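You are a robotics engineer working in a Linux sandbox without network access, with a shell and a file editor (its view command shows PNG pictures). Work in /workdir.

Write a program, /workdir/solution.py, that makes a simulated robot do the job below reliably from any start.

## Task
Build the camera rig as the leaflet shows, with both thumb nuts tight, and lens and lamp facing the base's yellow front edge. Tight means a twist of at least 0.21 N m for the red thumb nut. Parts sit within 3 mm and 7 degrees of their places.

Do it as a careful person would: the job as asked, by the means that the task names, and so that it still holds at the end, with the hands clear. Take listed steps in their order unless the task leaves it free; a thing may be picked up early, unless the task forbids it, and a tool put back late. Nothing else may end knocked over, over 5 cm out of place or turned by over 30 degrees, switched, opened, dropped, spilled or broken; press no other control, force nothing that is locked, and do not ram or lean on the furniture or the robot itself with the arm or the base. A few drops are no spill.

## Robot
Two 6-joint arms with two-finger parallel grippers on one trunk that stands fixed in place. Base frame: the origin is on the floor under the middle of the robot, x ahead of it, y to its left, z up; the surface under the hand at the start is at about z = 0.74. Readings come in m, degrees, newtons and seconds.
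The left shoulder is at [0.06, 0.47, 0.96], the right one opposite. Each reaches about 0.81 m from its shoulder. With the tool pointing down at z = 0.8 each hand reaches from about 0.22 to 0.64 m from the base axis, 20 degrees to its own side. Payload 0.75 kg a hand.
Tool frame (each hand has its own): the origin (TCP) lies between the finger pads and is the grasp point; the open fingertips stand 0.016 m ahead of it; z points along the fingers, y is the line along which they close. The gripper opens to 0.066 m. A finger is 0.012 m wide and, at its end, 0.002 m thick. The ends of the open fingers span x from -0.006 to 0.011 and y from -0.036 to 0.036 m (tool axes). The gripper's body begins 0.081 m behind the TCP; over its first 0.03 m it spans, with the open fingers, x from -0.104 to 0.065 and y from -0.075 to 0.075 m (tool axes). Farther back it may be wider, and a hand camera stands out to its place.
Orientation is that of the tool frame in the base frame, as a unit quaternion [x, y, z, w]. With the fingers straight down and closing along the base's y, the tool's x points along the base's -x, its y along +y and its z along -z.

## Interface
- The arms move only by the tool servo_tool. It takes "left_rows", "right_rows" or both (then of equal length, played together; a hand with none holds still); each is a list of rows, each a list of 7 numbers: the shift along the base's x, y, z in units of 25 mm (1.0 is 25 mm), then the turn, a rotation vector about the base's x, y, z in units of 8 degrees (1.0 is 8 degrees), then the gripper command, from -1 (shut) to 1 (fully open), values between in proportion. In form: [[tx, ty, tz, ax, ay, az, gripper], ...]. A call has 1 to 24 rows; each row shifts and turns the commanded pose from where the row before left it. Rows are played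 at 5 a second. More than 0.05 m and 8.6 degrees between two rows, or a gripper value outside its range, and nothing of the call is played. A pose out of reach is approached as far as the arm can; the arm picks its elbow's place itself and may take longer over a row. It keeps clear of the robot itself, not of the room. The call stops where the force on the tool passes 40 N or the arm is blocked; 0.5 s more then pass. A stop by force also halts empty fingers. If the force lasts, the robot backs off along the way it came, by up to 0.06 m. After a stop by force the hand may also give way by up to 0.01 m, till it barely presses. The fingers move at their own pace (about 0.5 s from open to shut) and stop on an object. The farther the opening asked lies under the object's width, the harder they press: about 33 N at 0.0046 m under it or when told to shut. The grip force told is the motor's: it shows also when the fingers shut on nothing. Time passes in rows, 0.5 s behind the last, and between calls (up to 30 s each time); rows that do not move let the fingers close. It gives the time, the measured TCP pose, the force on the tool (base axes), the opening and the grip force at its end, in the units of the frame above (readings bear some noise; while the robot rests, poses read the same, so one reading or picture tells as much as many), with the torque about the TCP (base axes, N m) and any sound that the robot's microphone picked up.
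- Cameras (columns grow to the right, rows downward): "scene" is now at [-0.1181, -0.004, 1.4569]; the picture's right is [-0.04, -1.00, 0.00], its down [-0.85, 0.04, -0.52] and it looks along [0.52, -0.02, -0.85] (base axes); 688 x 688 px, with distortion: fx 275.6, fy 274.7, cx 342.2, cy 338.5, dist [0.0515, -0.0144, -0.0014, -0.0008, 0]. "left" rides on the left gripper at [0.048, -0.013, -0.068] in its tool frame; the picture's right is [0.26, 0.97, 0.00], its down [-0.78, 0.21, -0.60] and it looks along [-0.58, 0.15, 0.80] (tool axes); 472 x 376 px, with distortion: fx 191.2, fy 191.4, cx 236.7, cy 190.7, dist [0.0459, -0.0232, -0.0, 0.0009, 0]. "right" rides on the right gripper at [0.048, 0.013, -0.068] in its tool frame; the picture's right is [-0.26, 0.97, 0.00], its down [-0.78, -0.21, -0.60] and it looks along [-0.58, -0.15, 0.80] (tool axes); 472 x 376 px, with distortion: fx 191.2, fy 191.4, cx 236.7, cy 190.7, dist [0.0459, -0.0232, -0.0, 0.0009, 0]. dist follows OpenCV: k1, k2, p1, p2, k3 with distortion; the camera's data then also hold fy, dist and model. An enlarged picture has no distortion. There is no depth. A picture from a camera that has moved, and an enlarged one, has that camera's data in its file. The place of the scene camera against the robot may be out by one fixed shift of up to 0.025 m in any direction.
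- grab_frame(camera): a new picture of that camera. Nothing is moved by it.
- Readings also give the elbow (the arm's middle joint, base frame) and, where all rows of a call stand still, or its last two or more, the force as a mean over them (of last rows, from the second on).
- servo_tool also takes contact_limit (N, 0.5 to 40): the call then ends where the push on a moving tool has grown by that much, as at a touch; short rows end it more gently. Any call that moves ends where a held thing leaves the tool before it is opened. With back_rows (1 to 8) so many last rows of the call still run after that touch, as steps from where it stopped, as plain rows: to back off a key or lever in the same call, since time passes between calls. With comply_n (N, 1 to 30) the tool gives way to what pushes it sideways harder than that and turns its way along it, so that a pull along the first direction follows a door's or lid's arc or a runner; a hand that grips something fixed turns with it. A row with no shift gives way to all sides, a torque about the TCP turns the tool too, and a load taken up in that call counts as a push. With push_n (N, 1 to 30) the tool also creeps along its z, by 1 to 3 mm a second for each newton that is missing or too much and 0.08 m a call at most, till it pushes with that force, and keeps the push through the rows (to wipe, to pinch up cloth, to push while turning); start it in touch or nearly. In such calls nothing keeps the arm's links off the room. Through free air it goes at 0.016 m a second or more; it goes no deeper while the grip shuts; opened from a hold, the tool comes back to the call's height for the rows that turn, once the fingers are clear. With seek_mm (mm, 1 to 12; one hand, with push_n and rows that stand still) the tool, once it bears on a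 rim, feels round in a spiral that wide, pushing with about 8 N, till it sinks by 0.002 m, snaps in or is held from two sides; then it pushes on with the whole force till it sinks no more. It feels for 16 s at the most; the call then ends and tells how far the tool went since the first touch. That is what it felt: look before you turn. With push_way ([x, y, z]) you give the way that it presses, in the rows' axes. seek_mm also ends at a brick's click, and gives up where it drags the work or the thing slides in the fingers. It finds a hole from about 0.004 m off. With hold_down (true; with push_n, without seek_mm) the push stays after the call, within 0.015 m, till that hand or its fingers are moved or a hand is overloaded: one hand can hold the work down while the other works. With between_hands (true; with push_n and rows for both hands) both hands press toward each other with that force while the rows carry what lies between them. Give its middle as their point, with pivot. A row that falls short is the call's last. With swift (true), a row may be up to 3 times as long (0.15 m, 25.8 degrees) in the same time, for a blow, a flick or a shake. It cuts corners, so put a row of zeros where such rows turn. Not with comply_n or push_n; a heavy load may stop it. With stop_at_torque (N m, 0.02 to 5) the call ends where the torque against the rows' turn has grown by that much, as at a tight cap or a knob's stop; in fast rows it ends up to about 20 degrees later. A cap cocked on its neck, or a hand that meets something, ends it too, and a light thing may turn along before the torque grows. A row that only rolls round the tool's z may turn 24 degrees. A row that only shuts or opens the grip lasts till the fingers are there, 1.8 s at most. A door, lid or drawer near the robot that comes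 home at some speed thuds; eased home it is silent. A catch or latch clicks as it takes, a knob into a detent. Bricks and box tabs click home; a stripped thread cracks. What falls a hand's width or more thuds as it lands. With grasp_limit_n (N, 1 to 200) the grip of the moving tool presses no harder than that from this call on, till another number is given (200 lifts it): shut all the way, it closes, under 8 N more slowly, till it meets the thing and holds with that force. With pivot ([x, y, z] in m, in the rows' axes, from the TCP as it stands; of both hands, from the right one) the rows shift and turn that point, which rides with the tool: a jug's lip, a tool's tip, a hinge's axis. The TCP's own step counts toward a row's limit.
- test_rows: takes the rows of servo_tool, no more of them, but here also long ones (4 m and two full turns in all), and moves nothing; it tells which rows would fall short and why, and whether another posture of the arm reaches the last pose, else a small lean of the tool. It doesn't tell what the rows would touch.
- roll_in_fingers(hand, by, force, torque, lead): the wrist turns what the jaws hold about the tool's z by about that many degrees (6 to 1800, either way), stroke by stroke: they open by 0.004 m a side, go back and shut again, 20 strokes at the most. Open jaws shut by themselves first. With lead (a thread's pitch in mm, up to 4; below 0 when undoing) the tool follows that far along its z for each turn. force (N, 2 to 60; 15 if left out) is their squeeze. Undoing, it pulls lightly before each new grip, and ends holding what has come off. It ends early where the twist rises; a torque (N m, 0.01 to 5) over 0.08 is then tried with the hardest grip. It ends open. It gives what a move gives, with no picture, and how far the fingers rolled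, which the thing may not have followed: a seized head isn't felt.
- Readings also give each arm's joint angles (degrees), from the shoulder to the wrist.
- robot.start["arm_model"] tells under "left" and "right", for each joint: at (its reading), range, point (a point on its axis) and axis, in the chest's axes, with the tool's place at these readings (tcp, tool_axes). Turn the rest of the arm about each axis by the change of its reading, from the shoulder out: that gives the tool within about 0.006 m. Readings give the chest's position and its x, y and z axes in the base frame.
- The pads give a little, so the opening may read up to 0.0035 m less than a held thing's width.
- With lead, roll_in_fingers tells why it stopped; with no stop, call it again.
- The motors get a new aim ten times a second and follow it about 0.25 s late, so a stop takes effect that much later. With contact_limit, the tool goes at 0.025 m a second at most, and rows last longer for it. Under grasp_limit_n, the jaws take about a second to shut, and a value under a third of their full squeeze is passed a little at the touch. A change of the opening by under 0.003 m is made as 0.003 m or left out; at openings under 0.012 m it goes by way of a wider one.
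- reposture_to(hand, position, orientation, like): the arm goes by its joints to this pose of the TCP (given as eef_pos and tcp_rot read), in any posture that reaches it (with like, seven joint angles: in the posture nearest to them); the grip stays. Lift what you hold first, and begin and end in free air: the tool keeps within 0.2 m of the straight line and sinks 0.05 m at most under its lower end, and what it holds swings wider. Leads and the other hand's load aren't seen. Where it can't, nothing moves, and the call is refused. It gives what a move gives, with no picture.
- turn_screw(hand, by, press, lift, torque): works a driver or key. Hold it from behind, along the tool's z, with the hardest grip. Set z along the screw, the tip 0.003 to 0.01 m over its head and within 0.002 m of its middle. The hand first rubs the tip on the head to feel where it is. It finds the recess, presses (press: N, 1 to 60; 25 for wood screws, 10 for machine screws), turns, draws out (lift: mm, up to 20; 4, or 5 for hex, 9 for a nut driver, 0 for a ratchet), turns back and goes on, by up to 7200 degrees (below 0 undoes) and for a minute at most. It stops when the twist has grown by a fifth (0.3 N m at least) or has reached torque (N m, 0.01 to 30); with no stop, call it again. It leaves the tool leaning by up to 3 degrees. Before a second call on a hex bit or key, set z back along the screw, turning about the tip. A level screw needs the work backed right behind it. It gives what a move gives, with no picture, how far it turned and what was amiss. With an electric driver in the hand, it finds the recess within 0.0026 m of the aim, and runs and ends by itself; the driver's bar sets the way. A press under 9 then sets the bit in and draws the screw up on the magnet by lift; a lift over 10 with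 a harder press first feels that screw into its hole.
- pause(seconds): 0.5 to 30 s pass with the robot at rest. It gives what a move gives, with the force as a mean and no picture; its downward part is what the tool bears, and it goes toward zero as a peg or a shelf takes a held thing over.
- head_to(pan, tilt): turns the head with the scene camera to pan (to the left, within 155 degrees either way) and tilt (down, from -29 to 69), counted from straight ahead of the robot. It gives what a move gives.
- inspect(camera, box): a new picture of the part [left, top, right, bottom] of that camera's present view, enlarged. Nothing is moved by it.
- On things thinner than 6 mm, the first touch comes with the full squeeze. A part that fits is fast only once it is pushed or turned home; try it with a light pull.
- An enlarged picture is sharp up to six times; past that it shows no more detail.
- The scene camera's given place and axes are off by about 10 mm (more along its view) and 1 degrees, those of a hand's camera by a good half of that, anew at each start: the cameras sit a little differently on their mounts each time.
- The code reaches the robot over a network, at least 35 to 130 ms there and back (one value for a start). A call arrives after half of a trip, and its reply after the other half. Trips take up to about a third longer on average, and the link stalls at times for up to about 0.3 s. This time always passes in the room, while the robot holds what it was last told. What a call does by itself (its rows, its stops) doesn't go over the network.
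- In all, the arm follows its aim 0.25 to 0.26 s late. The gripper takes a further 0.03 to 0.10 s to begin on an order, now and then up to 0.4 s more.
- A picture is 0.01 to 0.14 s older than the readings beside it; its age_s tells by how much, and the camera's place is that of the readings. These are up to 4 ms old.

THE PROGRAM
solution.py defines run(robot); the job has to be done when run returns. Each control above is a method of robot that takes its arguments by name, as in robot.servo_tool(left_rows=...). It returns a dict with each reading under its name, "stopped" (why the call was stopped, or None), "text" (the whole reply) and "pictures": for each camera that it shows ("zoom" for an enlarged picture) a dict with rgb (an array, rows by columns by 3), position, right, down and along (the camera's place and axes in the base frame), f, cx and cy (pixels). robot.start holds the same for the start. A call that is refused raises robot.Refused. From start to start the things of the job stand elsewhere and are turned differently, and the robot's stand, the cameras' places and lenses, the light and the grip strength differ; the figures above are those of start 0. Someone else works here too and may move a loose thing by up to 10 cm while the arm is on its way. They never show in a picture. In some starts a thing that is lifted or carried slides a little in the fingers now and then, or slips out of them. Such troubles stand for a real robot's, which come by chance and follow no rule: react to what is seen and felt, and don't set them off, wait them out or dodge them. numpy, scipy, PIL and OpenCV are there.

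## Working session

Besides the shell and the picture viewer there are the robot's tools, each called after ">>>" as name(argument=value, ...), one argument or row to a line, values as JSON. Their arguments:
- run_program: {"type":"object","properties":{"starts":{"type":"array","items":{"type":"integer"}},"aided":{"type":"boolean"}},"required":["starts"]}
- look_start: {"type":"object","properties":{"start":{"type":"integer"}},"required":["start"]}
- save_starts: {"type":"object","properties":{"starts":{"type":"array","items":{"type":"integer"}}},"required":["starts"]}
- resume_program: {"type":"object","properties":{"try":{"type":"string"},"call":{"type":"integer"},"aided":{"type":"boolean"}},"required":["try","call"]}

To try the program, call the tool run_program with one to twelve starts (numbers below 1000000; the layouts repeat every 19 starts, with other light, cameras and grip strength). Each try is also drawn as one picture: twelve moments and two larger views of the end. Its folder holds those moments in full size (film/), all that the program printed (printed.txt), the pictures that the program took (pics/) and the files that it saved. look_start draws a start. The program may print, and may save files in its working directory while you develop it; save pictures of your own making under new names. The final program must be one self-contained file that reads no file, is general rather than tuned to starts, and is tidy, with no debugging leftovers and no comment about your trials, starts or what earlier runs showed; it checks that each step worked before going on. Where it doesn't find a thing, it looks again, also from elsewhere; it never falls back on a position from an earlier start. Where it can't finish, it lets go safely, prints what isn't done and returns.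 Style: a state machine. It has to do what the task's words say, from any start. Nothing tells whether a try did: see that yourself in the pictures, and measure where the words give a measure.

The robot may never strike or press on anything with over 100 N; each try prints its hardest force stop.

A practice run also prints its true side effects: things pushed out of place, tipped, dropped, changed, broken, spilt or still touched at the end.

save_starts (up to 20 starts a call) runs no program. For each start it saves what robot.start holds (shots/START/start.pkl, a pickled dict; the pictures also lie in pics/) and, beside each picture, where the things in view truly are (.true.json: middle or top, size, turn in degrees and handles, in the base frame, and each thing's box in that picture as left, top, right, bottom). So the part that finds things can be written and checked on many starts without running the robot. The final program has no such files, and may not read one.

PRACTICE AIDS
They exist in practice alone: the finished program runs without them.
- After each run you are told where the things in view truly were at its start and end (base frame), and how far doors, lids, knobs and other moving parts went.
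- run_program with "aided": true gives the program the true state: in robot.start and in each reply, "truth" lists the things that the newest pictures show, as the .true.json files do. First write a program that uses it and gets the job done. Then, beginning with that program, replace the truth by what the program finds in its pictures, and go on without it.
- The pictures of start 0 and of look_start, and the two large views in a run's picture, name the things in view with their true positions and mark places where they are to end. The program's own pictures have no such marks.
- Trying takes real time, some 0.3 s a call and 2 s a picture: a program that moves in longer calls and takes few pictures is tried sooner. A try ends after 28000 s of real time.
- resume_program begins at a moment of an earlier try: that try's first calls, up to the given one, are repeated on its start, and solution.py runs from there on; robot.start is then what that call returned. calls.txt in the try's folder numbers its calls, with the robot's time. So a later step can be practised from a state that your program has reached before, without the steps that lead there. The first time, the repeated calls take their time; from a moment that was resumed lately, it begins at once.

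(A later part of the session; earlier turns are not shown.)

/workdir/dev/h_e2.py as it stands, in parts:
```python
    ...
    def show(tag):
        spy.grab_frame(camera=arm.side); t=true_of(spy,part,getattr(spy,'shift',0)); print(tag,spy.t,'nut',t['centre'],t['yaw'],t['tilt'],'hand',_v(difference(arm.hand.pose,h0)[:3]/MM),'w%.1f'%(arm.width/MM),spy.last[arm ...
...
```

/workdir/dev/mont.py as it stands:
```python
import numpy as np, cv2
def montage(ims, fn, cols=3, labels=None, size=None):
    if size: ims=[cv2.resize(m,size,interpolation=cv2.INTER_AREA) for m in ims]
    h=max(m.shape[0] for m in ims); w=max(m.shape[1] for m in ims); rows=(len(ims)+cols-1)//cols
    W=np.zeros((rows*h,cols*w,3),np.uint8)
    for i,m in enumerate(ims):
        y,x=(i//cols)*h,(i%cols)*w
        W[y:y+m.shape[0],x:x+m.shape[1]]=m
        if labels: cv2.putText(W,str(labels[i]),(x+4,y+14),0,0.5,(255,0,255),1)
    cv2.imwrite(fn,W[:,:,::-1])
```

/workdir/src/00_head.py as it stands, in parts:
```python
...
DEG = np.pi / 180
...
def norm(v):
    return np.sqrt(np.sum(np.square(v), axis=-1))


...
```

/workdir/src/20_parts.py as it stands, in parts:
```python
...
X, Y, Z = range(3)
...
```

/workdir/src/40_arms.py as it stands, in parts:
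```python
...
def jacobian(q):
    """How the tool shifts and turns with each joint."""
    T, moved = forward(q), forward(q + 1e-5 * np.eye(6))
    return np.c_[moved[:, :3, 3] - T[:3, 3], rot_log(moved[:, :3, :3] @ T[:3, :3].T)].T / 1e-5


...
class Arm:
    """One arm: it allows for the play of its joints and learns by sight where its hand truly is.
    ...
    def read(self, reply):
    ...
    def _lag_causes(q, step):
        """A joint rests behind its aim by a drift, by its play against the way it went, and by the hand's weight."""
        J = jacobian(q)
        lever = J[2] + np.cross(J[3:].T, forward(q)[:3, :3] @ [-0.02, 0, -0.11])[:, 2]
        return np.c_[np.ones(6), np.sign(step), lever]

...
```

>>> run_program(
  starts=[22,26],
  aided=true,
)

```text
start 22: the program ran to its end; ended at 1357 s after 1178 calls; force stops 4, the hardest at 46 N; side effects: rg camera is still touched; picture: runs/017_start22/film.png
truly, at the start (base frame, m): camera rig base middle [0.532, 0.03, 0.755], turned -162.0 degrees; square post middle [0.626, 0.329, 0.798], turned -81.0 degrees; square post middle [0.637, 0.26, 0.798], turned -81.0 degrees; blue cross bar middle [0.525, 0.389, 0.767], turned 9.0 degrees; camera cradle middle [0.697, -0.189, 0.758], turned -125.0 degrees; small camera middle [0.513, -0.183, 0.783], turned -62.0 degrees; small video lamp middle [0.547, 0.317, 0.783], turned -81.0 degrees; amber lamp filter middle [0.557, 0.252, 0.775], turned -81.0 degrees; stick microphone middle [0.536, -0.406, 0.751], turned 6.0 degrees; yellow windscreen middle [0.534, -0.299, 0.78], turned -82.0 degrees; green battery pack middle [0.442, -0.253, 0.772], turned -94.0 degrees; red thumb nut middle [0.463, 0.304, 0.767], turned -81.0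 degrees; red thumb nut middle [0.473, 0.236, 0.767], turned -81.0 degrees; second gear tray middle [0.521, -0.241, 0.75], turned -81.0 degrees; first gear tray middle [0.537, 0.315, 0.75], turned -81.0 degrees
truly, at the end (base frame, m): camera rig base middle [0.388, 0.072, 0.755], turned -122.0 degrees; square post middle [0.446, 0.108, 0.804], turned -123.0 degrees; square post middle [0.38, 0.003, 0.804], turned -124.0 degrees; blue cross bar middle [0.413, 0.056, 0.842], turned 59.0 degrees; camera cradle middle [0.413, 0.055, 0.857], turned -122.0 degrees; small camera middle [0.407, 0.056, 0.889], turned -122.0 degrees; small video lamp middle [0.472, 0.154, 0.872], turned -121.0 degrees; amber lamp filter middle [0.466, 0.158, 0.892], turned -121.0 degrees; stick microphone middle [0.354, -0.042, 0.876], turned -73.0 degrees; yellow windscreen middle [0.534, -0.299, 0.78], turned -82.0 degrees; green battery pack middle [0.361, 0.089, 0.773], turned 58.0 degrees; red thumb nut middle [0.38, 0.003, 0.856], turned -126.0 degrees; red thumb nut middle [0.445, 0.108, 0.856], turned 163.0 degrees; first gear tray middle [0.535, 0.322, 0.75], turned -84.0 degrees; second gear tray middle [0.521, -0.241, 0.75], turned -81.0 degrees; camera rig leaflet middle [0.817, 0.053, 0.873], turned -90.0 degrees

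start 26: the program ran to its end; ended at 1154 s after 992 calls; force stops 0; side effects: none; picture: runs/017_start26/film.png
truly, at the start (base frame, m): camera rig base middle [0.522, -0.04, 0.755], turned -98.0 degrees; square post middle [0.557, 0.253, 0.798], turned -83.0 degrees; square post middle [0.565, 0.184, 0.798], turned -83.0 degrees; blue cross bar middle [0.459, 0.317, 0.767], turned 7.0 degrees; camera cradle middle [0.353, -0.211, 0.754], turned -5.0 degrees; small camera middle [0.453, -0.32, 0.783], turned -75.0 degrees; small video lamp middle [0.478, 0.243, 0.783], turned -83.0 degrees; amber lamp filter middle [0.485, 0.179, 0.775], turned -83.0 degrees; stick microphone middle [0.531, -0.456, 0.787], turned -95.0 degrees; yellow windscreen middle [0.447, -0.438, 0.78], turned -95.0 degrees; green battery pack middle [0.367, -0.371, 0.772], turned -107.0 degrees; red thumb nut middle [0.393, 0.233, 0.767], turned -83.0 degrees; red thumb nut middle [0.401, 0.166, 0.767], turned -83.0 degrees; first gear tray middle [0.468, 0.242, 0.75], turned -83.0 degrees
truly, at the end (base frame, m): camera rig base middle [0.324, -0.028, 0.755], turned -93.0 degrees; square post middle [0.357, 0.032, 0.804], turned -95.0 degrees; square post middle [0.35, -0.092, 0.804], turned 174.0 degrees; blue cross bar middle [0.354, -0.029, 0.842], turned -93.0 degrees; camera cradle middle [0.353, -0.029, 0.856], turned -93.0 degrees; small camera middle [0.348, -0.029, 0.889], turned -93.0 degrees; small video lamp middle [0.359, 0.085, 0.872], turned -93.0 degrees; amber lamp filter middle [0.352, 0.086, 0.892], turned 87.0 degrees; stick microphone middle [0.348, -0.142, 0.876], turned 113.0 degrees; yellow windscreen middle [0.348, -0.142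, 0.909], turned -41.0 degrees; green battery pack middle [0.292, -0.026, 0.773], turned -93.0 degrees; red thumb nut middle [0.357, 0.032, 0.856], turned -27.0 degrees; red thumb nut middle [0.35, -0.092, 0.856], turned 123.0 degrees
```

```bash
cd /workdir; cp -r src /tmp/src_v2; cat > dev/brief.sh <<'E'
#!/bin/sh
# brief.sh RUNDIR : states and troubles only
grep -vE "^   (slide|settle|grip|roll)|^  L|\] (choose|screw|carry|verify|push_home|start_thread|tighten)" $1/out.txt | cut -c1-${2:-330}
E
chmod +x dev/brief.sh; dev/brief.sh runs/017_start26 600; dev/brief.sh runs/017_start22 600
```

```text
[0 #0] prepare 
[62 #37] drag base right w13 c0.0 15^
[96 #64] pick battery right w38 c0.1 0>0
[122 #87] insert 
[145 #122] pick post left w20 c0.1 0>0
[174 #145] insert 
[189 #166] pick post left w20 c0.7 30>29
[211 #186] insert 
[224 #205] pick bar left w28 c0.8 15>15
[250 #228] insert 
[261 #243] pick nut left w26 c0.0 0>0
[286 #266] insert 
   !! servo_tool stopped in row 13 (left hand): the torque grew by the amount asked; the commanded pose is now the measured one []
[473 #365] pick nut left w26 c0.0 0>0 via [28 4 77]
[496 #383] lay_down 
[519 #414] pick nut right w26 c0.3 0>0
[557 #441] insert 
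   !! servo_tool stopped in row 13 (right hand): the torque grew by the amount asked; the commanded pose is now the measured one []
[737 #529] pick lamp left w16 c0.0 0>0
[764 #551] insert 
[782 #577] pick cradle right w14 c2.1 29>28 via [46 -56 75]
[816 #597] lay_down 
[836 #626] pick cradle right w4 c2.1 60>0
[863 #648] insert 
[878 #672] insert 
[884 #682] insert 
[895 #699] insert 
[911 #724] insert 
[938 #763] pick microphone right w22 c0.0 0>0
[970 #786] insert 
[988 #813] pick filter left w4 c0.0 0>0
[1021 #836] insert 
[1047 #872] pick camera right w56 c0.2 0>0
[1075 #894] insert 
   press 8 moved[0.0 -0.3 0.1] F[3 4 15]
   press 14 moved[-0.2 0.0 -0.2] F[2 3 23]
   press 20 moved[-0.9 -0.1 -3.2] F[2 4 28]
   press 26 moved[-3.0 -1.9 -12.7] F[5 8 33]
[1099 #933] pick windscreen right w32 c0.0 0>0
[1126 #956] insert 
[1149 #990] finish 
VERDICT base [0.324, -0.028, 0.755] -93.0 | batt[-0.3 -0.1 0.0] y0 t0 | post[0.4 -0.2 -0.5] y-2 t0 | post[0.6 -0.7 -0.5] y-93 t0 | bar[-0.6 0.0 0.0] y0 t0 | nut[0.4 -0.2 -0.5] y66 t0 | nut[0.6 -0.7 -0.5] y-144 t0 | lamp[0.3 -0.1 0.0] y0 t0 | crad[-0.5 -1.0 0.0] y0 t0 | micr[-2.4 -0.1 -0.5] y-153 t0 | filt[-0.3 -0.3 -0.7] y-180 t0 | came[-0.3 -1.8 0.7] y0 t0 | wind[-2.4 -0.1 -1.5] y52 t0
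END t=1154 calls=992 cpu=59
[0 #0] prepare 
[65 #37] drag base left w13 c0.0 15^
the base is not where it should be
[111 #72] recover 
[121 #79] drag base left w13 c0.0 0
   !! servo_tool stopped in row 1 (left hand): the force on the tool passed its limit at 40 N (the readings are from after the stop); the commanded pose is now the measured one []
the left arm was stopped: stopped in row 1 (left hand): the force on the tool passed its limit at 40 N (the readings are from after the stop); the commanded pose is now the measured one
[139 #93] recover 
[149 #101] drag base left w13 c0.0 0
   !! servo_tool stopped in row 1 (left hand): the force on the tool passed its limit at 46 N (the readings are from after the stop); the commanded pose is now the measured one []
the left arm was stopped: stopped in row 1 (left hand): the force on the tool passed its limit at 46 N (the readings are from after the stop); the commanded pose is now the measured one
[166 #113] recover 
[176 #121] drag base left w13 c0.0 0
[207 #147] pick battery right w38 c0.5 14>14
the battery is not where it should be
[220 #153] recover 
[230 #160] pick battery right w38 c0.5 14>14
[253 #181] insert 
[266 #200] insert 
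[286 #230] insert 
[304 #257] insert 
   press 8 moved[0.2 0.7 0.1] F[4 8 11]
   press 14 moved[0.0 0.4 0.0] F[6 11 19]
   press 20 moved[-2.0 -4.4 -5.8] F[9 17 27]
the battery is not where it should be
[320 #290] recover 
[331 #297] pick battery right w24 c4.7 30^>60 via [36 0 81]
[364 #320] lay_down 
[373 #330] pick battery left w38 c2.4 60>29^
[407 #353] insert 
   press 8 moved[0.3 0.2 -0.2] F[4 -4 13]
   press 14 moved[0.5 0.0 -0.8] F[6 -9 20]
   press 20 moved[0.8 0.6 -0.6] F[5 -8 34]
   !! servo_tool stopped in row 3 (left hand): the force on the tool passed its limit at 46 N (the readings are from after the stop); the commanded pose is now the measured one []
the left arm was stopped: stopped in row 3 (left hand): the force on the tool passed its limit at 46 N (the readings are from after the stop); the commanded pose is now the measured one
[419 #375] recover 
[428 #383] pick battery left w38 c0.1 0>0
[452 #405] insert 
[462 #420] pick post left w20 c0.2 15>14
[483 #440] insert 
[496 #459] insert 
[510 #480] pick post left w20 c0.4 15>14
[532 #502] insert 
[539 #513] insert 
[552 #535] insert 
[565 #558] insert 
[584 #589] pick bar left w28 c0.6 0>0
[604 #608] insert 
[618 #627] pick nut left w26 c0.0 0>0
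[652 #652] insert 
   !! servo_tool stopped in row 14 (left hand): the torque grew by the amount asked; the commanded pose is now the measured one []
[833 #742] pick nut left w26 c0.3 0>0
[862 #766] insert 
   !! servo_tool stopped in row 15 (left hand): the torque grew by the amount asked; the commanded pose is now the measured one []
   !! servo_tool stopped in row 1 (left hand): the held thing left the tool; the commanded pose is now the measured one []
the left arm was stopped: stopped in row 1 (left hand): the held thing left the tool; the commanded pose is now the measured one
[1086 #902] recover 
[1097 #910] pick lamp left w16 c0.0 0>0
[1117 #930] insert 
[1131 #950] pick cradle right w38 c2.7 49>48 via [45 -49 74]
[1165 #974] lay_down 
[1174 #984] pick cradle right w38 c0.6 11^>29
[1198 #1007] insert 
[1214 #1032] pick microphone right w22 c2.3 30^>59
[1243 #1052] insert 
[1268 #1089] pick filter left w4 c0.1 0>0
[1296 #1110] insert 
[1313 #1132] pick camera right w28 c1.2 29>30
[1344 #1155] insert 
   press 8 moved[-0.9 -1.6 -0.3] F[0 1 11]
   press 14 moved[-0.8 -0.5 -0.7] F[4 7 18]
   press 20 moved[-0.9 -0.4 0.0] F[11 17 32]
   !! servo_tool stopped in row 3 (right hand): the force on the tool passed its limit at 41 N (the readings are from after the stop); the commanded pose is now the measured one []
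the right arm was stopped: stopped in row 3 (right hand): the force on the tool passed its limit at 41 N (the readings are from after the stop); the commanded pose is now the measured one
VERDICT base [0.388, 0.072, 0.755] -122.0 | batt[-0.1 0.1 0.0] y-180 t0 | post[1.3 -0.7 -0.5] y0 t0 | post[0.8 -0.2 -0.5] y-2 t0 | bar[0.3 -0.3 0.0] y-178 t0 | nut[1.3 -0.7 -0.5] y-75 t0 | nut[0.8 -0.2 -0.5] y-4 t0 | lamp[0.9 -1.3 0.0] y0 t0 | crad[1.2 0.2 1.0] y0 t3 | micr[-0.3 1.6 -0.5] y49 t0 | filt[0.7 -1.7 -0.7] y0 t0
END t=1357 calls=1178 cpu=72
```

View /workdir/runs/017_start26/film.png

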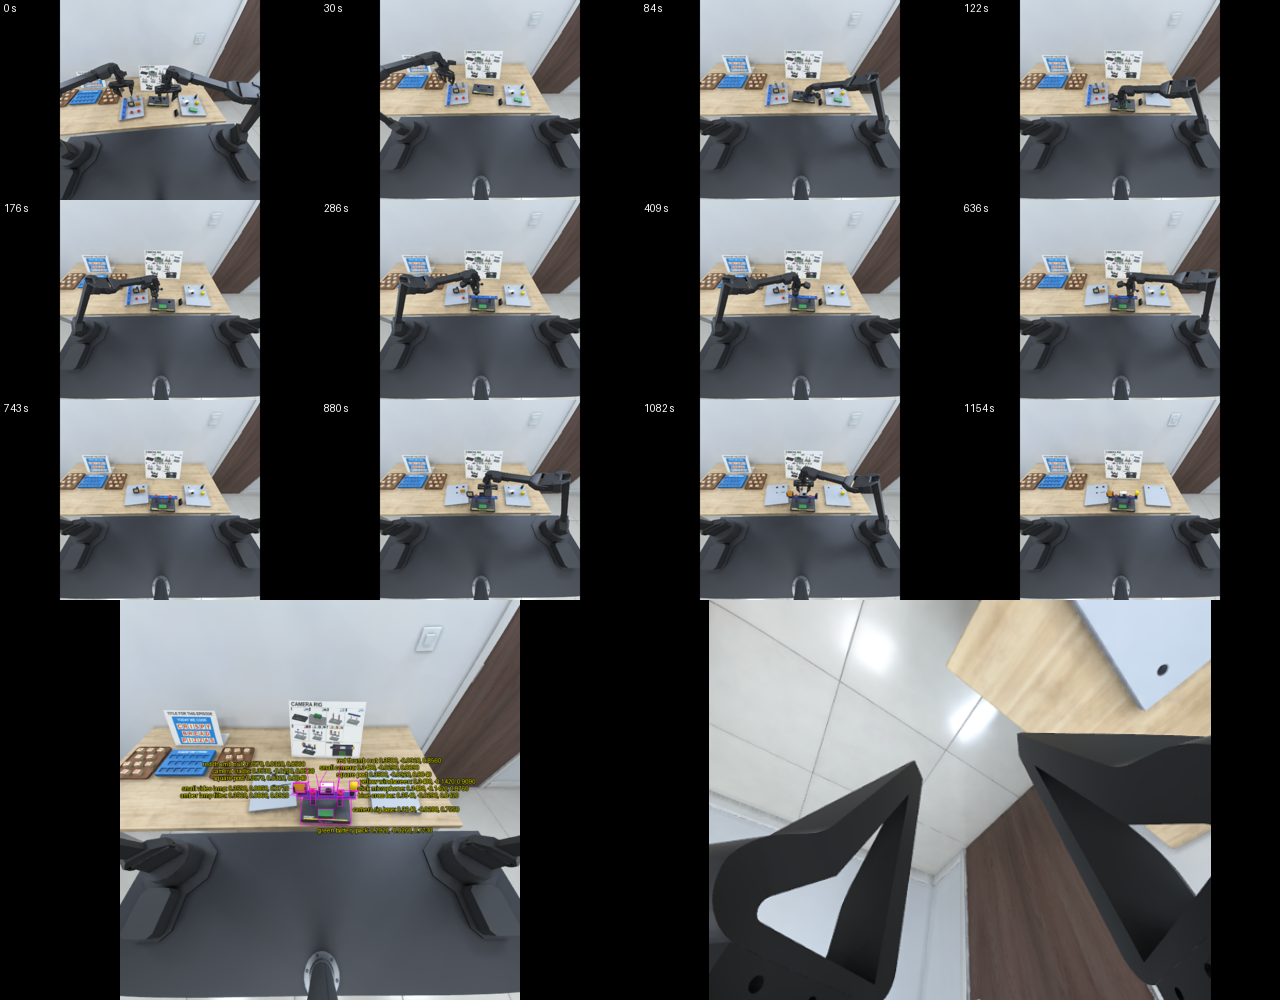

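```bash
cd /workdir
sed -n '/^\[65 #37\] drag/,/^\[286/p' runs/017_start22/out.txt | grep -vE "slide|settle|!!|stopped" | cut -c1-120; grep -B14 "held thing left the tool; the commanded pose is now the measured one \[" runs/017_start22/out.txt | cut -c1-120
```

```text
[65 #37] drag base left w13 c0.0 15^
  L6 ag0.74 h3.3/0.1 s0.81 d1.8/0.1 E[0 0 0] t0
  L7 ag0.72 h0.3/0.1 s0.79 d0.2/0.0 E[0 0 0] t0
  L8 ag0.72 h0.0/0.1 s0.76 d0.1/0.0 E[0 0 0] t0
   grip 13.1 21N
  L9 ag0.25 h1.4/0.2 s0.23 d9.3/12.7 E[0 0 0] t0
the base is not where it should be
[111 #72] recover 
[121 #79] choose 
[121 #79] drag base left w13 c0.0 0
  L10 ag0.55 h1.7/0.4 s0.70 d1.6/2.3 E[0 0 0] t0
  L11 ag0.50 h0.6/0.2 s0.68 d0.3/0.1 E[0 0 0] t0
  L12 ag0.53 h0.3/0.1 s0.66 d0.8/0.1 E[0 0 0] t0
[139 #93] recover 
   grip 12.2 0N
[149 #101] choose 
[149 #101] drag base left w13 c0.0 0
  L13 ag0.54 h1.6/0.2 s0.70 d0.5/0.2 E[0 0 0] t0
  L14 ag0.53 h0.3/0.1 s0.68 d0.2/0.0 E[0 0 0] t0
  L15 ag0.54 h0.5/0.1 s0.66 d0.2/0.0 E[0 0 0] t0
[166 #113] recover 
[176 #121] choose 
[176 #121] drag base left w13 c0.0 0
  L16 ag0.58 h1.3/0.1 s0.73 d1.7/0.0 E[0 0 0] t0
  L17 ag0.60 h0.2/0.1 s0.72 d0.7/0.0 E[0 0 0] t0
  L18 ag0.59 h0.4/0.2 s0.70 d0.4/0.0 E[0 0 0] t0
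   grip 13.1 21N
  L19 ag0.60 h0.5/0.2 s0.73 d10.4/6.4 E[0 0 0] t0
[207 #147] choose 
[207 #147] pick battery right w38 c0.5 14>14
  L20 ag0.33 h2.4/0.3 s0.01 d1.4/0.7 E[12 79 -0] t0
the battery is not where it should be
[220 #153] recover 
   grip 37.5 0N
   grip 62.1 0N
[230 #160] choose 
[230 #160] pick battery right w38 c0.5 14>14
  L21 ag0.70 h2.7/0.3 s0.82 d1.0/0.6 E[16 16 0] t0
  L22 ag0.70 h0.4/0.2 s0.83 d0.4/0.1 E[18 15 0] t0
  L23 ag0.73 h0.5/0.1 s0.80 d0.3/0.1 E[18 14 -0] t0
   grip 37.5 21N
  L24 ag0.72 h0.2/0.1 s0.71 d1.4/0.1 E[18 14 1] t1
[248 #177] carry 
  L25 ag0.60 h4.4/0.3 s0.68 d0.2/0.2 off[-7.8 4.3 31.2]/0.5 E[12 19 0] t0
[253 #181] insert 
  L26 ag0.59 h0.2/0.1 s0.63 d0.3/1.4 off[0.9 -2.4 15.0]/1.9 E[12 17 -0] t1
  L27 ag0.60 h0.3/0.1 s0.63 d0.1/0.1 off[1.0 0.3 12.5]/0.2 E[11 17 0] t1
  L28 ag0.61 h0.2/0.1 s0.63 d0.1/0.1 off[-0.1 -0.6 11.7]/0.4 E[12 17 -0] t2
[266 #200] insert 
  L29 ag0.62 h0.2/0.1 s0.64 d1.7/5.1 off[0.2 -1.6 10.4]/5.1 E[12 17 0] t7
  L30 ag0.62 h0.2/0.0 s0.63 d0.1/0.2 off[-1.4 -3.5 13.3]/0.7 E[11 16 0] t2
  L31 ag0.58 h0.3/0.1 s0.63 d1.4/1.8 off[0.1 3.3 14.1]/1.7 E[11 18 1] t2
  L32 ag0.59 h0.5/0.0 s0.63 d0.3/0.9 off[0.0 1.1 13.0]/1.8 E[12 19 1] t2
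[286 #230] insert 
   roll -27.2 T0.32
   roll -25.7 T0.28
   roll -24.1 T0.26
   roll -22.4 T0.16
   roll -20.8 T0.05
   roll -19.3 T0.06
   roll -18.2 T0.07
   roll -16.1 T0.06
   roll -14.7 T0.15
   roll -13.5 T0.14
   roll -11.9 T0.21
   roll -10.5 T0.14
   roll -8.4 T-0.07
   roll -7.1 T-0.08
   !! servo_tool stopped in row 1 (left hand): the held thing left the tool; the commanded pose is now the measured one 
```

```bash
cd /workdir && sed -n '/^\[863/,/^\[938/p' runs/017_start26/out.txt | grep -vE "settle|slide [^F]*$" | cut -c1-120;  sed -n '/^\[1075/,$p' runs/017_start26/out.txt | grep -vE "settle|slide [^F]*$|VERD" | cut -c1-120; grep -E "roll" runs/017_start26/out.txt | tr '\n' ' '
```

```text
[863 #648] insert 
  L112 ag0.70 h0.5/0.0 s0.74 d0.1/0.2 off[0.7 0.3 17.1]/0.2 E[-0 1 1] t1
  L113 ag0.70 h0.1/0.0 s0.73 d0.1/0.2 off[1.1 0.6 17.4]/0.5 E[0 -0 1] t1
  L114 ag0.70 h0.1/0.0 s0.73 d0.1/0.1 off[1.1 0.3 17.4]/0.4 E[0 -1 1] t1
  L115 ag0.70 h0.7/0.2 s0.73 d0.1/0.1 off[1.0 1.2 14.7]/0.5 E[-0 0 -0] t0
   slide [-1.6 0.0 -6.3]/0.4 F[-3 -3 8]
[878 #672] insert 
  L116 ag0.72 h0.4/0.0 s0.76 d0.4/0.4 off[-0.5 0.3 14.2]/0.3 E[-0 -1 0] t1
  L117 ag0.70 h0.1/0.0 s0.73 d0.2/0.1 off[0.4 0.4 16.6]/0.2 E[-1 -1 1] t1
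   slide [-1.3 -0.3 -6.1]/0.4 F[-0 -1 13]
[884 #682] insert 
  L118 ag0.71 h0.2/0.1 s0.75 d0.1/0.1 off[0.6 1.4 16.4]/0.3 E[-0 -1 1] t1
  L119 ag0.71 h0.2/0.0 s0.73 d0.3/0.2 off[-0.1 -1.6 14.8]/0.4 E[0 -1 -0] t1
  L120 ag0.70 h0.1/0.0 s0.73 d0.1/0.2 off[0.4 -0.7 16.6]/0.2 E[0 -1 1] t1
   slide [-1.9 -1.1 -6.2]/0.5 F[-0 -1 11]
[895 #699] insert 
  L121 ag0.71 h0.3/0.1 s0.75 d0.3/0.2 off[-0.3 1.8 12.9]/0.1 E[-0 -0 0] t1
  L122 ag0.69 h0.2/0.1 s0.73 d0.2/0.3 off[1.5 1.2 17.3]/0.8 E[-0 -1 1] t1
  L123 ag0.70 h0.3/0.0 s0.68 d0.4/0.5 off[2.3 0.5 16.8]/0.9 E[-0 -1 -0] t0
  L124 ag0.70 h0.2/0.0 s0.69 d0.2/0.3 off[1.3 0.9 17.1]/0.4 E[0 -1 0] t0
   slide [-2.1 0.3 -6.7]/0.4 F[-1 -1 14]
[911 #724] insert 
  L125 ag0.72 h0.2/0.0 s0.74 d0.3/0.2 off[-0.4 0.2 16.7]/0.5 E[-0 -1 -0] t1
  L126 ag0.71 h0.1/0.0 s0.73 d0.2/0.2 off[-0.1 -0.8 15.4]/0.2 E[-0 -1 0] t1
  L127 ag0.71 h0.1/0.0 s0.73 d0.1/0.1 off[0.0 -1.3 15.1]/0.3 E[0 -0 0] t1
  L128 ag0.70 h0.2/0.0 s0.72 d0.1/0.2 off[0.1 0.0 16.8]/0.3 E[0 -0 0] t1
   slide [-1.0 -0.2 -1.1]/0.2 F[-1 0 2]
[931 #753] push_home 
   slide [-0.7 0.0 -4.0]/0.2 F[-1 1 8]
  L129 ag0.70 h0.2/0.0 s0.70 d0.1/0.2 off[0.5 0.2 0.0]/0.7 E[0 -1 0] t1
   grip 18.4 0N
[938 #760] verify 
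[1075 #894] insert 
  L157 ag0.72 h0.2/0.1 s0.78 d0.1/0.1 off[2.3 -1.7 13.7]/0.6 E[-0 -1 1] t0
  L158 ag0.73 h0.2/0.1 s0.79 d0.0/0.0 off[0.9 1.4 13.1]/0.2 E[0 -0 1] t0
  L159 ag0.72 h0.2/0.0 s0.79 d0.1/0.1 off[-0.1 0.3 13.1]/0.3 E[-0 -1 1] t1
   slide [-0.5 -1.5 -2.0]/0.2 F[1 1 1]
[1085 #910] push_home 
   slide [-1.7 -1.1 -5.5]/0.3 F[2 4 12]
  L160 ag0.71 h0.1/0.0 s0.78 d1.0/1.2 off[1.9 0.6 1.5]/1.5 E[1 -0 1] t0
   press 8 moved[0.0 -0.3 0.1] F[3 4 15]
  L161 ag0.71 h0.1/0.0 s0.78 d0.0/0.0 off[1.9 0.5 1.6]/1.5 E[0 -0 1] t0
   press 14 moved[-0.2 0.0 -0.2] F[2 3 23]
  L162 ag0.71 h0.1/0.0 s0.78 d0.3/0.3 off[1.9 0.6 1.5]/1.6 E[1 -0 1] t0
   press 20 moved[-0.9 -0.1 -3.2] F[2 4 28]
  L163 ag0.71 h0.1/0.0 s0.77 d3.3/0.6 off[1.8 0.5 1.6]/1.6 E[1 -0 1] t0
   press 26 moved[-3.0 -1.9 -12.7] F[5 8 33]
[1099 #930] verify 
  L164 ag0.72 h0.4/0.1 s0.80 d12.7/0.6 off[0.1 -0.4 1.4]/0.8 E[1 -1 1] t0
[1099 #933] choose 
[1099 #933] pick windscreen right w32 c0.0 0>0
  L165 ag0.81 h1.0/0.4 s0.82 d1.3/0.3 E[4 -1 1] t0
  L166 ag0.78 h0.3/0.1 s0.77 d0.3/0.5 E[4 -1 1] t0
  L167 ag0.79 h0.3/0.1 s0.79 d0.2/0.3 E[4 -1 1] t0
   grip 30.4 10N
  L168 ag0.73 h0.0/0.0 s0.73 d0.6/1.9 E[3 -0 0] t1
[1121 #952] carry 
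  L169 ag0.77 h0.5/0.3 s0.75 d0.2/0.2 off[0.5 -1.8 44.8]/0.5 E[-1 -1 1] t2
[1126 #956] insert 
  L170 ag0.76 h0.2/0.2 s0.75 d0.1/0.1 off[0.4 0.0 31.7]/0.2 E[-1 -0 0] t2
  L171 ag0.76 h0.2/0.1 s0.76 d0.0/0.2 off[0.3 1.8 32.4]/0.1 E[-1 -1 1] t2
  L172 ag0.76 h0.2/0.1 s0.76 d0.2/0.3 off[0.3 1.0 31.1]/0.3 E[-0 -1 1] t2
  L173 ag0.76 h0.2/0.1 s0.77 d0.0/0.0 off[-0.2 0.0 31.2]/0.2 E[-0 -0 1] t2
   slide [0.3 0.4 -0.1]/0.2 F[0 0 2]
[1141 #980] push_home 
   slide [-0.7 -2.5 -3.3]/0.6 F[2 1 9]
  L174 ag0.76 h0.6/0.1 s0.75 d0.7/1.2 off[-0.3 1.7 -1.0]/0.6 E[0 -0 -0] t2
   grip 46.2 0N
[1149 #987] verify 
  L175 ag0.77 h0.1/0.1 s0.82 d1.6/3.2 off[-0.3 0.1 -0.8]/0.9 E[-0 -1 0] t0
[1149 #990] choose 
[1149 #990] finish 
END t=1154 calls=992 cpu=59
   roll 133.2 T0.04    roll 133.9 T0.30    roll 135.3 T0.43    roll 135.9 T0.13    roll 136.6 T0.41 
```

```bash
cd /workdir && cat > dev/show.py <<'E'
import cv2,sys,numpy as np
# show.py RUN n n n ... -> pics/a.png
ims=[cv2.imread('/workdir/runs/%s/looks/%03d.jpg'%(sys.argv[1],int(n))) for n in sys.argv[2:]]
W=1420; rows=[]; cur=[]
for m in ims:
    if sum(c.shape[1] for c in cur)+m.shape[1]>W: rows.append(cur); cur=[]
    cur.append(m)
rows.append(cur); rows=[np.hstack(r) for r in rows]; W=max(r.shape[1] for r in rows)
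cv2.imwrite('/workdir/pics/a.png',np.vstack([np.pad(r,((0,0),(0,W-r.shape[1]),(0,0))) for r in rows]))
E
python3 dev/show.py 017_start22 9 12 19 27; cd dev; cat > t_k.py <<'E'
from lib import *
for run in sys.argv[1:]:
    D=np.loadtxt(f'../runs/{run}/plays.txt')
    for side in (0,1):
        d=D[D[:,0]==side]; aim,q,W=d[:,1:7],d[:,7:13],d[:,13:19]
        tau=np.array([w@jacobian(x) for w,x in zip(W,q)]); lev=np.array([Arm._lag_causes(x,np.zeros(6))[:,2] for x in q])
        out=[]
        for j in range(6):
            A=np.c_[-tau[:,j],lev[:,j],np.ones(len(q))]; y=(aim-q)[:,j]; w=np.ones(len(y))
            for _ in range(5):
                c=np.linalg.lstsq(A*w[:,None],y*w,rcond=None)[0]; r=y-A@c; w=1/np.sqrt(1+(r/(0.2*DEG))**2)
            out.append('K%.0f g%.1f r%.2f'%(1/c[0],c[1]/DEG,np.median(abs(r))/DEG))
        print(run,side,' | '.join(out))
E
python3 t_k.py 017_start22 017_start26; grep -E "roll" ../runs/017_start22/out.txt | tr '\n' ' ' | sed 's/  roll//g'
```

```text
017_start22 0 K453 g466641104594.8 r0.17 | K279 g0.5 r0.37 | K206 g5.8 r0.31 | K412 g18.7 r0.19 | K706 g-5.3 r0.32 | K12 g-157.6 r0.32
017_start22 1 K83 g0.0 r0.19 | K221 g7.9 r0.49 | K295 g-3.3 r0.29 | K72 g5.5 r0.15 | K473 g9.5 r0.23 | K17 g486.7 r0.24
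017_start26 0 K71 g-46344854144.3 r0.19 | K203 g3.1 r0.42 | K258 g2.7 r0.26 | K93 g3.3 r0.13 | K422 g2.0 r0.22 | K19 g10.7 r0.20
017_start26 1 K232 g303807450137.8 r0.14 | K189 g1.7 r0.38 | K297 g-2.2 r0.26 | K213 g8.9 r0.12 | K729 g6.3 r0.18 | K14 g-109.6 r0.19
  133.6 T0.04   135.0 T0.04   136.2 T0.27   137.2 T0.42   -41.9 T0.20   -40.7 T0.31   -39.5 T0.38   -37.8 T0.38   -36.3 T0.39   -35.0 T0.36   -33.2 T0.36   -31.8 T0.34   -30.2 T0.33   -28.7 T0.27   -27.2 T0.32   -25.7 T0.28   -24.1 T0.26   -22.4 T0.16   -20.8 T0.05   -19.3 T0.06   -18.2 T0.07   -16.1 T0.06   -14.7 T0.15   -13.5 T0.14   -11.9 T0.21   -10.5 T0.14   -8.4 T-0.07   -7.1 T-0.08 
```

View /workdir/pics/a.png

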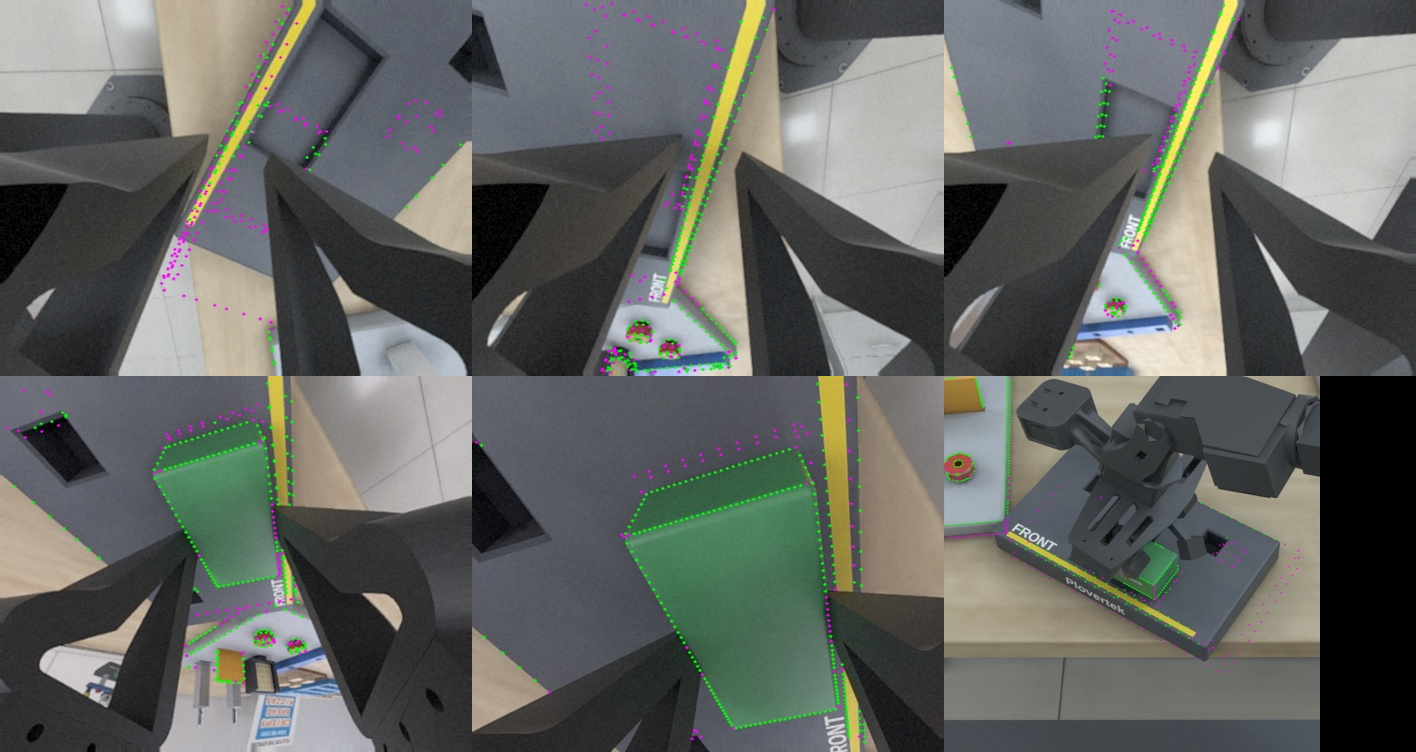

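```bash
cd /workdir
cd dev; cat > t_k.py <<'E'
from lib import *
for run in sys.argv[1:]:
    D=np.loadtxt(f'../runs/{run}/plays.txt')
    for side in (0,1):
        d=D[D[:,0]==side]; aim,q,W=d[:,1:7],d[:,7:13],d[:,13:19]
        tau=np.array([w@jacobian(x) for w,x in zip(W,q)]); ok=np.abs(np.diff(q,axis=0)).max(1)<4*DEG
        out=[]
        for j in range(6):
            x=np.diff((aim-q)[:,j])[ok]; y=-np.diff(tau[:,j])[ok]; w=np.ones(len(y))
            for _ in range(8):
                k=(w*x)@y/((w*x)@x); r=y-k*x; w=1/(1+(r/(2*np.median(abs(r))))**2)
            out.append('K%.0f r%.2f of %.2f'%(k,np.median(abs(r)),np.std(y)))
        print(run,side,' | '.join(out))
E
python3 t_k.py 017_start22 017_start26; cat params.py
```

```text
017_start22 0 K40 r0.27 of 0.50 | K90 r0.67 of 2.08 | K161 r0.50 of 2.07 | K2 r0.11 of 0.27 | K68 r0.48 of 1.13 | K5 r0.03 of 0.07
017_start22 1 K32 r0.30 of 0.62 | K84 r0.88 of 2.30 | K153 r0.98 of 2.09 | K9 r0.13 of 0.35 | K85 r0.55 of 1.28 | K7 r0.04 of 0.08
017_start26 0 K40 r0.23 of 0.67 | K64 r0.47 of 2.16 | K142 r0.71 of 1.79 | K0 r0.11 of 0.20 | K42 r0.32 of 0.91 | K8 r0.04 of 0.09
017_start26 1 K17 r0.24 of 0.44 | K78 r0.73 of 1.61 | K148 r0.85 of 1.82 | K11 r0.11 of 0.17 | K53 r0.53 of 1.02 | K5 r0.03 of 0.07
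"""parametric shapes for measuring"""
import sys; sys.path.insert(0,'/workdir/dev')
from lib import *
P=dict(
 base=dict(r=1.5,hx=60,hy=30,hs=21,hc=2,hd=24,py=-30,pw=72,pd=40,pc=2,pz=8,sx=200,sy=-57,sw=7),
 tray1=dict(c=2.5,hs=22,hc=1.5,fw=52,fd=6,ly=14),
 tray2=dict(c=2.5,hs=13,hc=1.5,ms=13),
 bar=dict(r=0.5,ex=115,hx=60,hs=13,hc=1.5,rs=9,rc=1.5),
 post=dict(r=0.7,h=85,d=8,c=1),
 nut=dict(hub=16,hh=4,flat=27,c=1,top=25,hole=8),
 lamp=dict(r=1.2,peg=12,nw=24,nd=16,nh=8,w=56,d=16,by=0,rt=65,rw=3,ro=29,rd=8,lw=7,ld=2.5,fh=3,pw=44,ph=38,pz=45),
 filter=dict(r=0.8,w=50,d=4,h=62),
 cradle=dict(r=0.6,peg=12,ph=12,nw=26,nd=26,nh=10,pw=58,pd=30,pc=1.5,pz=12),
 camera=dict(r=2,d=28,h=44,lx=8,lz=26,ld=24,ll=9,bx=-16,bd=8,bh=1.5),
 mic=dict(peg=12,ph=12,bh=42,hd=14,hc=2),
 windscreen=dict(r1=4,r2=10,d=32,h=41),
 battery=dict(r=1.5,w=70,d=38,h=24),
)
def make(name,p):
    g=type('g',(),p)
    if name=='base': return Shape(block((230,130,30),(0,0,0),SLATE,g.r),block((g.sx,g.sw,0.2),(0,g.sy,30),YELLOW),socket((g.pw,g.pd),g.pz,g.pc,(0,g.py,30),SLATE),*[socket((g.hs,g.hs),g.hd,g.hc,(x,g.hy,30),SLATE) for x in(-g.hx,g.hx)])
    if name[:4]=='tray':
        slab=Piece([(0,rectangle(230,270)),(20-g.c,rectangle(230,270)),(20,rectangle(230-2*g.c,270-2*g.c))],GREY)
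        if name=='tray1': return Shape(slab,*[socket((g.hs,g.hs),16,g.hc,(x,90,20),GREY) for x in(0,70)],socket((g.fw,g.fd),16,g.hc,(65,10,20),GREY))
        return Shape(slab,socket((g.hs,g.hs),14,g.hc,(-65,90,20),GREY),socket(g.ms,14,g.hc,(70,90,20),GREY))
    if name=='bar': return Shape(block((260,28,14),(0,0,0),BLUE,g.r),*[socket((g.hs,g.hs),14,g.hc,(x,0,14),BLUE,True) for x in(-g.ex,0,g.ex)],*[socket(g.rs,14,g.rc,(x,0,14),BLUE,True) for x in(-g.hx,g.hx)])
    if name=='post': return Shape(block((20,20,g.h),(0,0,0),METAL,g.r),rod([(g.h,g.d),(109-g.c,g.d),(109,g.d-2*g.c)],(0,0,0),METAL,corners=16))
    if name=='nut': return Shape(rod([(0,g.hub),(g.hh,g.hub)],(0,0,0),RED),rod([(g.hh,g.flat),(15-g.c,g.flat),(15,g.top)],(0,0,0),RED),socket(g.hole,15,0.1,(0,0,15),RED,True))
    if name=='lamp':
        z=12+g.nh; y=g.by-g.d/2
        return Shape(block((g.peg,g.peg,12),(0,0,0),METAL,0.7),block((g.nw,g.nd,g.nh),(0,0,12),BLACK,1),block((g.w,g.d,70-z),(0,g.by,z),BLACK,g.r),
          *[block((g.rw,g.rd,g.rt-z),(s*(g.ro-g.rw/2),y-g.rd/2,z),BLACK,0.4) for s in(-1,1)],
          *[block((g.lw,g.ld,g.rt-z),(s*(g.ro-g.lw/2),y-g.rd+g.ld/2,z),BLACK,0.4) for s in(-1,1)],
          block((2*g.ro,g.rd,g.fh),(0,y-g.rd/2,z),BLACK,0.4),block((g.pw,0.2,g.ph),(0,y-0.1,g.pz-g.ph/2),LEDS))
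    if name=='filter': return Shape(block((g.w,g.d,g.h),(0,0,0),AMBER,g.r))
    if name=='cradle':
        z=g.ph+g.nh
        return Shape(block((g.peg,g.peg,g.ph),(0,0,0),METAL,0.7),block((g.nw,g.nd,g.nh),(0,0,g.ph),BLACK,1.2),block((66,38,38-z),(0,0,z),BLACK,g.r),socket((g.pw,g.pd),g.pz,g.pc,(0,0,38),BLACK))
    if name=='camera': return Shape(block((56,g.d,g.h),(0,0,0),WHITE,g.r),rod([(0,g.ld),(g.ll,g.ld)],(g.lx,-g.d/2,g.lz),BLACK,rot_x(np.pi/2)),rod([(0,g.bd),(g.bh,g.bd)],(g.bx,0,g.h),RED,corners=16))
    if name=='mic': return Shape(rod([(0,g.peg-1.5),(.75,g.peg),(g.ph,g.peg)],(0,0,0),METAL,corners=16),rod([(0,22),(g.bh,22)],(0,0,g.ph),BLACK),rod([(g.ph+g.bh,g.hd),(79-g.hc,g.hd),(79,g.hd-2*g.hc)],(0,0,0),METAL,corners=16))
    if name=='windscreen':
        a=np.radians([0,25,47,68,90])
        return Shape(rod([(g.r1*(1-np.cos(t)),g.d-2*g.r1*(1-np.sin(t))) for t in a]+[(g.h-g.r2*(1-np.cos(t)),g.d-2*g.r2*(1-np.sin(t))) for t in a[::-1]],(0,0,0),YELLOW,corners=20))
    if name=='battery': return Shape(block((g.w,g.d,g.h),(0,0,0),GREEN,g.r))
NAMES={'camera rig base':'base','square post':'post','blue cross bar':'bar','camera cradle':'cradle','small camera':'camera','small video lamp':'lamp','amber lamp filter':'filter','stick microphone':'mic','yellow windscreen':'windscreen','green battery pack':'battery','red thumb nut':'nut','first gear tray':'tray1','second gear tray':'tray2'}
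```

```bash
cd /workdir/dev; cat > t_k.py <<'E'
from lib import *
X=[];Y=[]
for run in sys.argv[1:]:
    D=np.loadtxt(f'../runs/{run}/plays.txt')
    for side in (0,1):
        d=D[D[:,0]==side]; aim,q,W=d[:,1:7],d[:,7:13],d[:,13:19]
        tau=np.array([w@jacobian(x) for w,x in zip(W,q)]); F=norm(W[:,:3]); ok=(np.abs(np.diff(q,axis=0)).max(1)<6*DEG)&(np.maximum(F[1:],F[:-1])>13)
        X.append(np.diff(aim-q,axis=0)[ok]/DEG); Y.append(-np.diff(tau,axis=0)[ok])
X=np.concatenate(X);Y=np.concatenate(Y); np.set_printoptions(precision=1)
for j in range(6):
    k=np.argsort(-abs(X[:,j]))[:9]; print(j,' '.join('%.1f:%.0f'%(x,y/x/DEG) for x,y in zip(X[k,j],Y[k,j])))
E
python3 t_k.py 017_start22 017_start26
cat > t_shape.py <<'E'
from lib import *
exec(open('h_log.py').read())
import params,copy
from meas2 import bundle
E
grep -n "^def \|^if __name__\|^[A-Za-z]" meas2.py meas1.py | head -20
```

```text
0 -5.2:79 4.0:79 3.9:66 1.5:70 1.5:54 -1.2:71 1.1:71 -0.8:71 0.8:37
1 -4.5:222 -3.7:260 2.1:148 -1.7:258 -1.5:-27 1.4:357 1.4:224 -1.4:32 -1.4:70
2 -3.3:188 -2.7:225 1.6:170 1.5:299 -1.4:159 1.4:268 1.3:184 1.1:347 1.1:120
3 -4.0:53 2.3:47 1.7:64 1.5:68 1.4:43 -1.3:58 0.7:13 0.6:103 0.6:30
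4 1.2:246 -1.1:109 1.1:192 1.0:115 1.0:14 1.0:230 0.9:42 0.8:213 0.8:200
5 -0.9:15 -0.8:-7 -0.8:32 -0.8:21 -0.6:44 -0.6:1 0.6:9 0.6:8 0.5:12
meas2.py:1:from meas1 import *
meas2.py:2:import copy
meas2.py:3:def pts_of(shape,o,m,T):
meas2.py:9:def bundle(S,P,make,priors,its,sig=2.0,fixed=(),anchor=None):
meas2.py:50:def build():
meas2.py:74:if __name__=='__main__':
meas1.py:1:from params import *
meas1.py:2:def truth_pose(t,shape):
meas1.py:5:def load(st):
meas1.py:12:table=Body('table',Shape(block((2000,3000,20),(1000,0,720),WOOD)))
meas1.py:13:FING=lambda s:Shape(Piece([(-60,rectangle(50,24)+[5,s*12]),(17,rectangle(10,4)+[2,s*1])],BLACK))
meas1.py:14:if __name__=='__main__':
```

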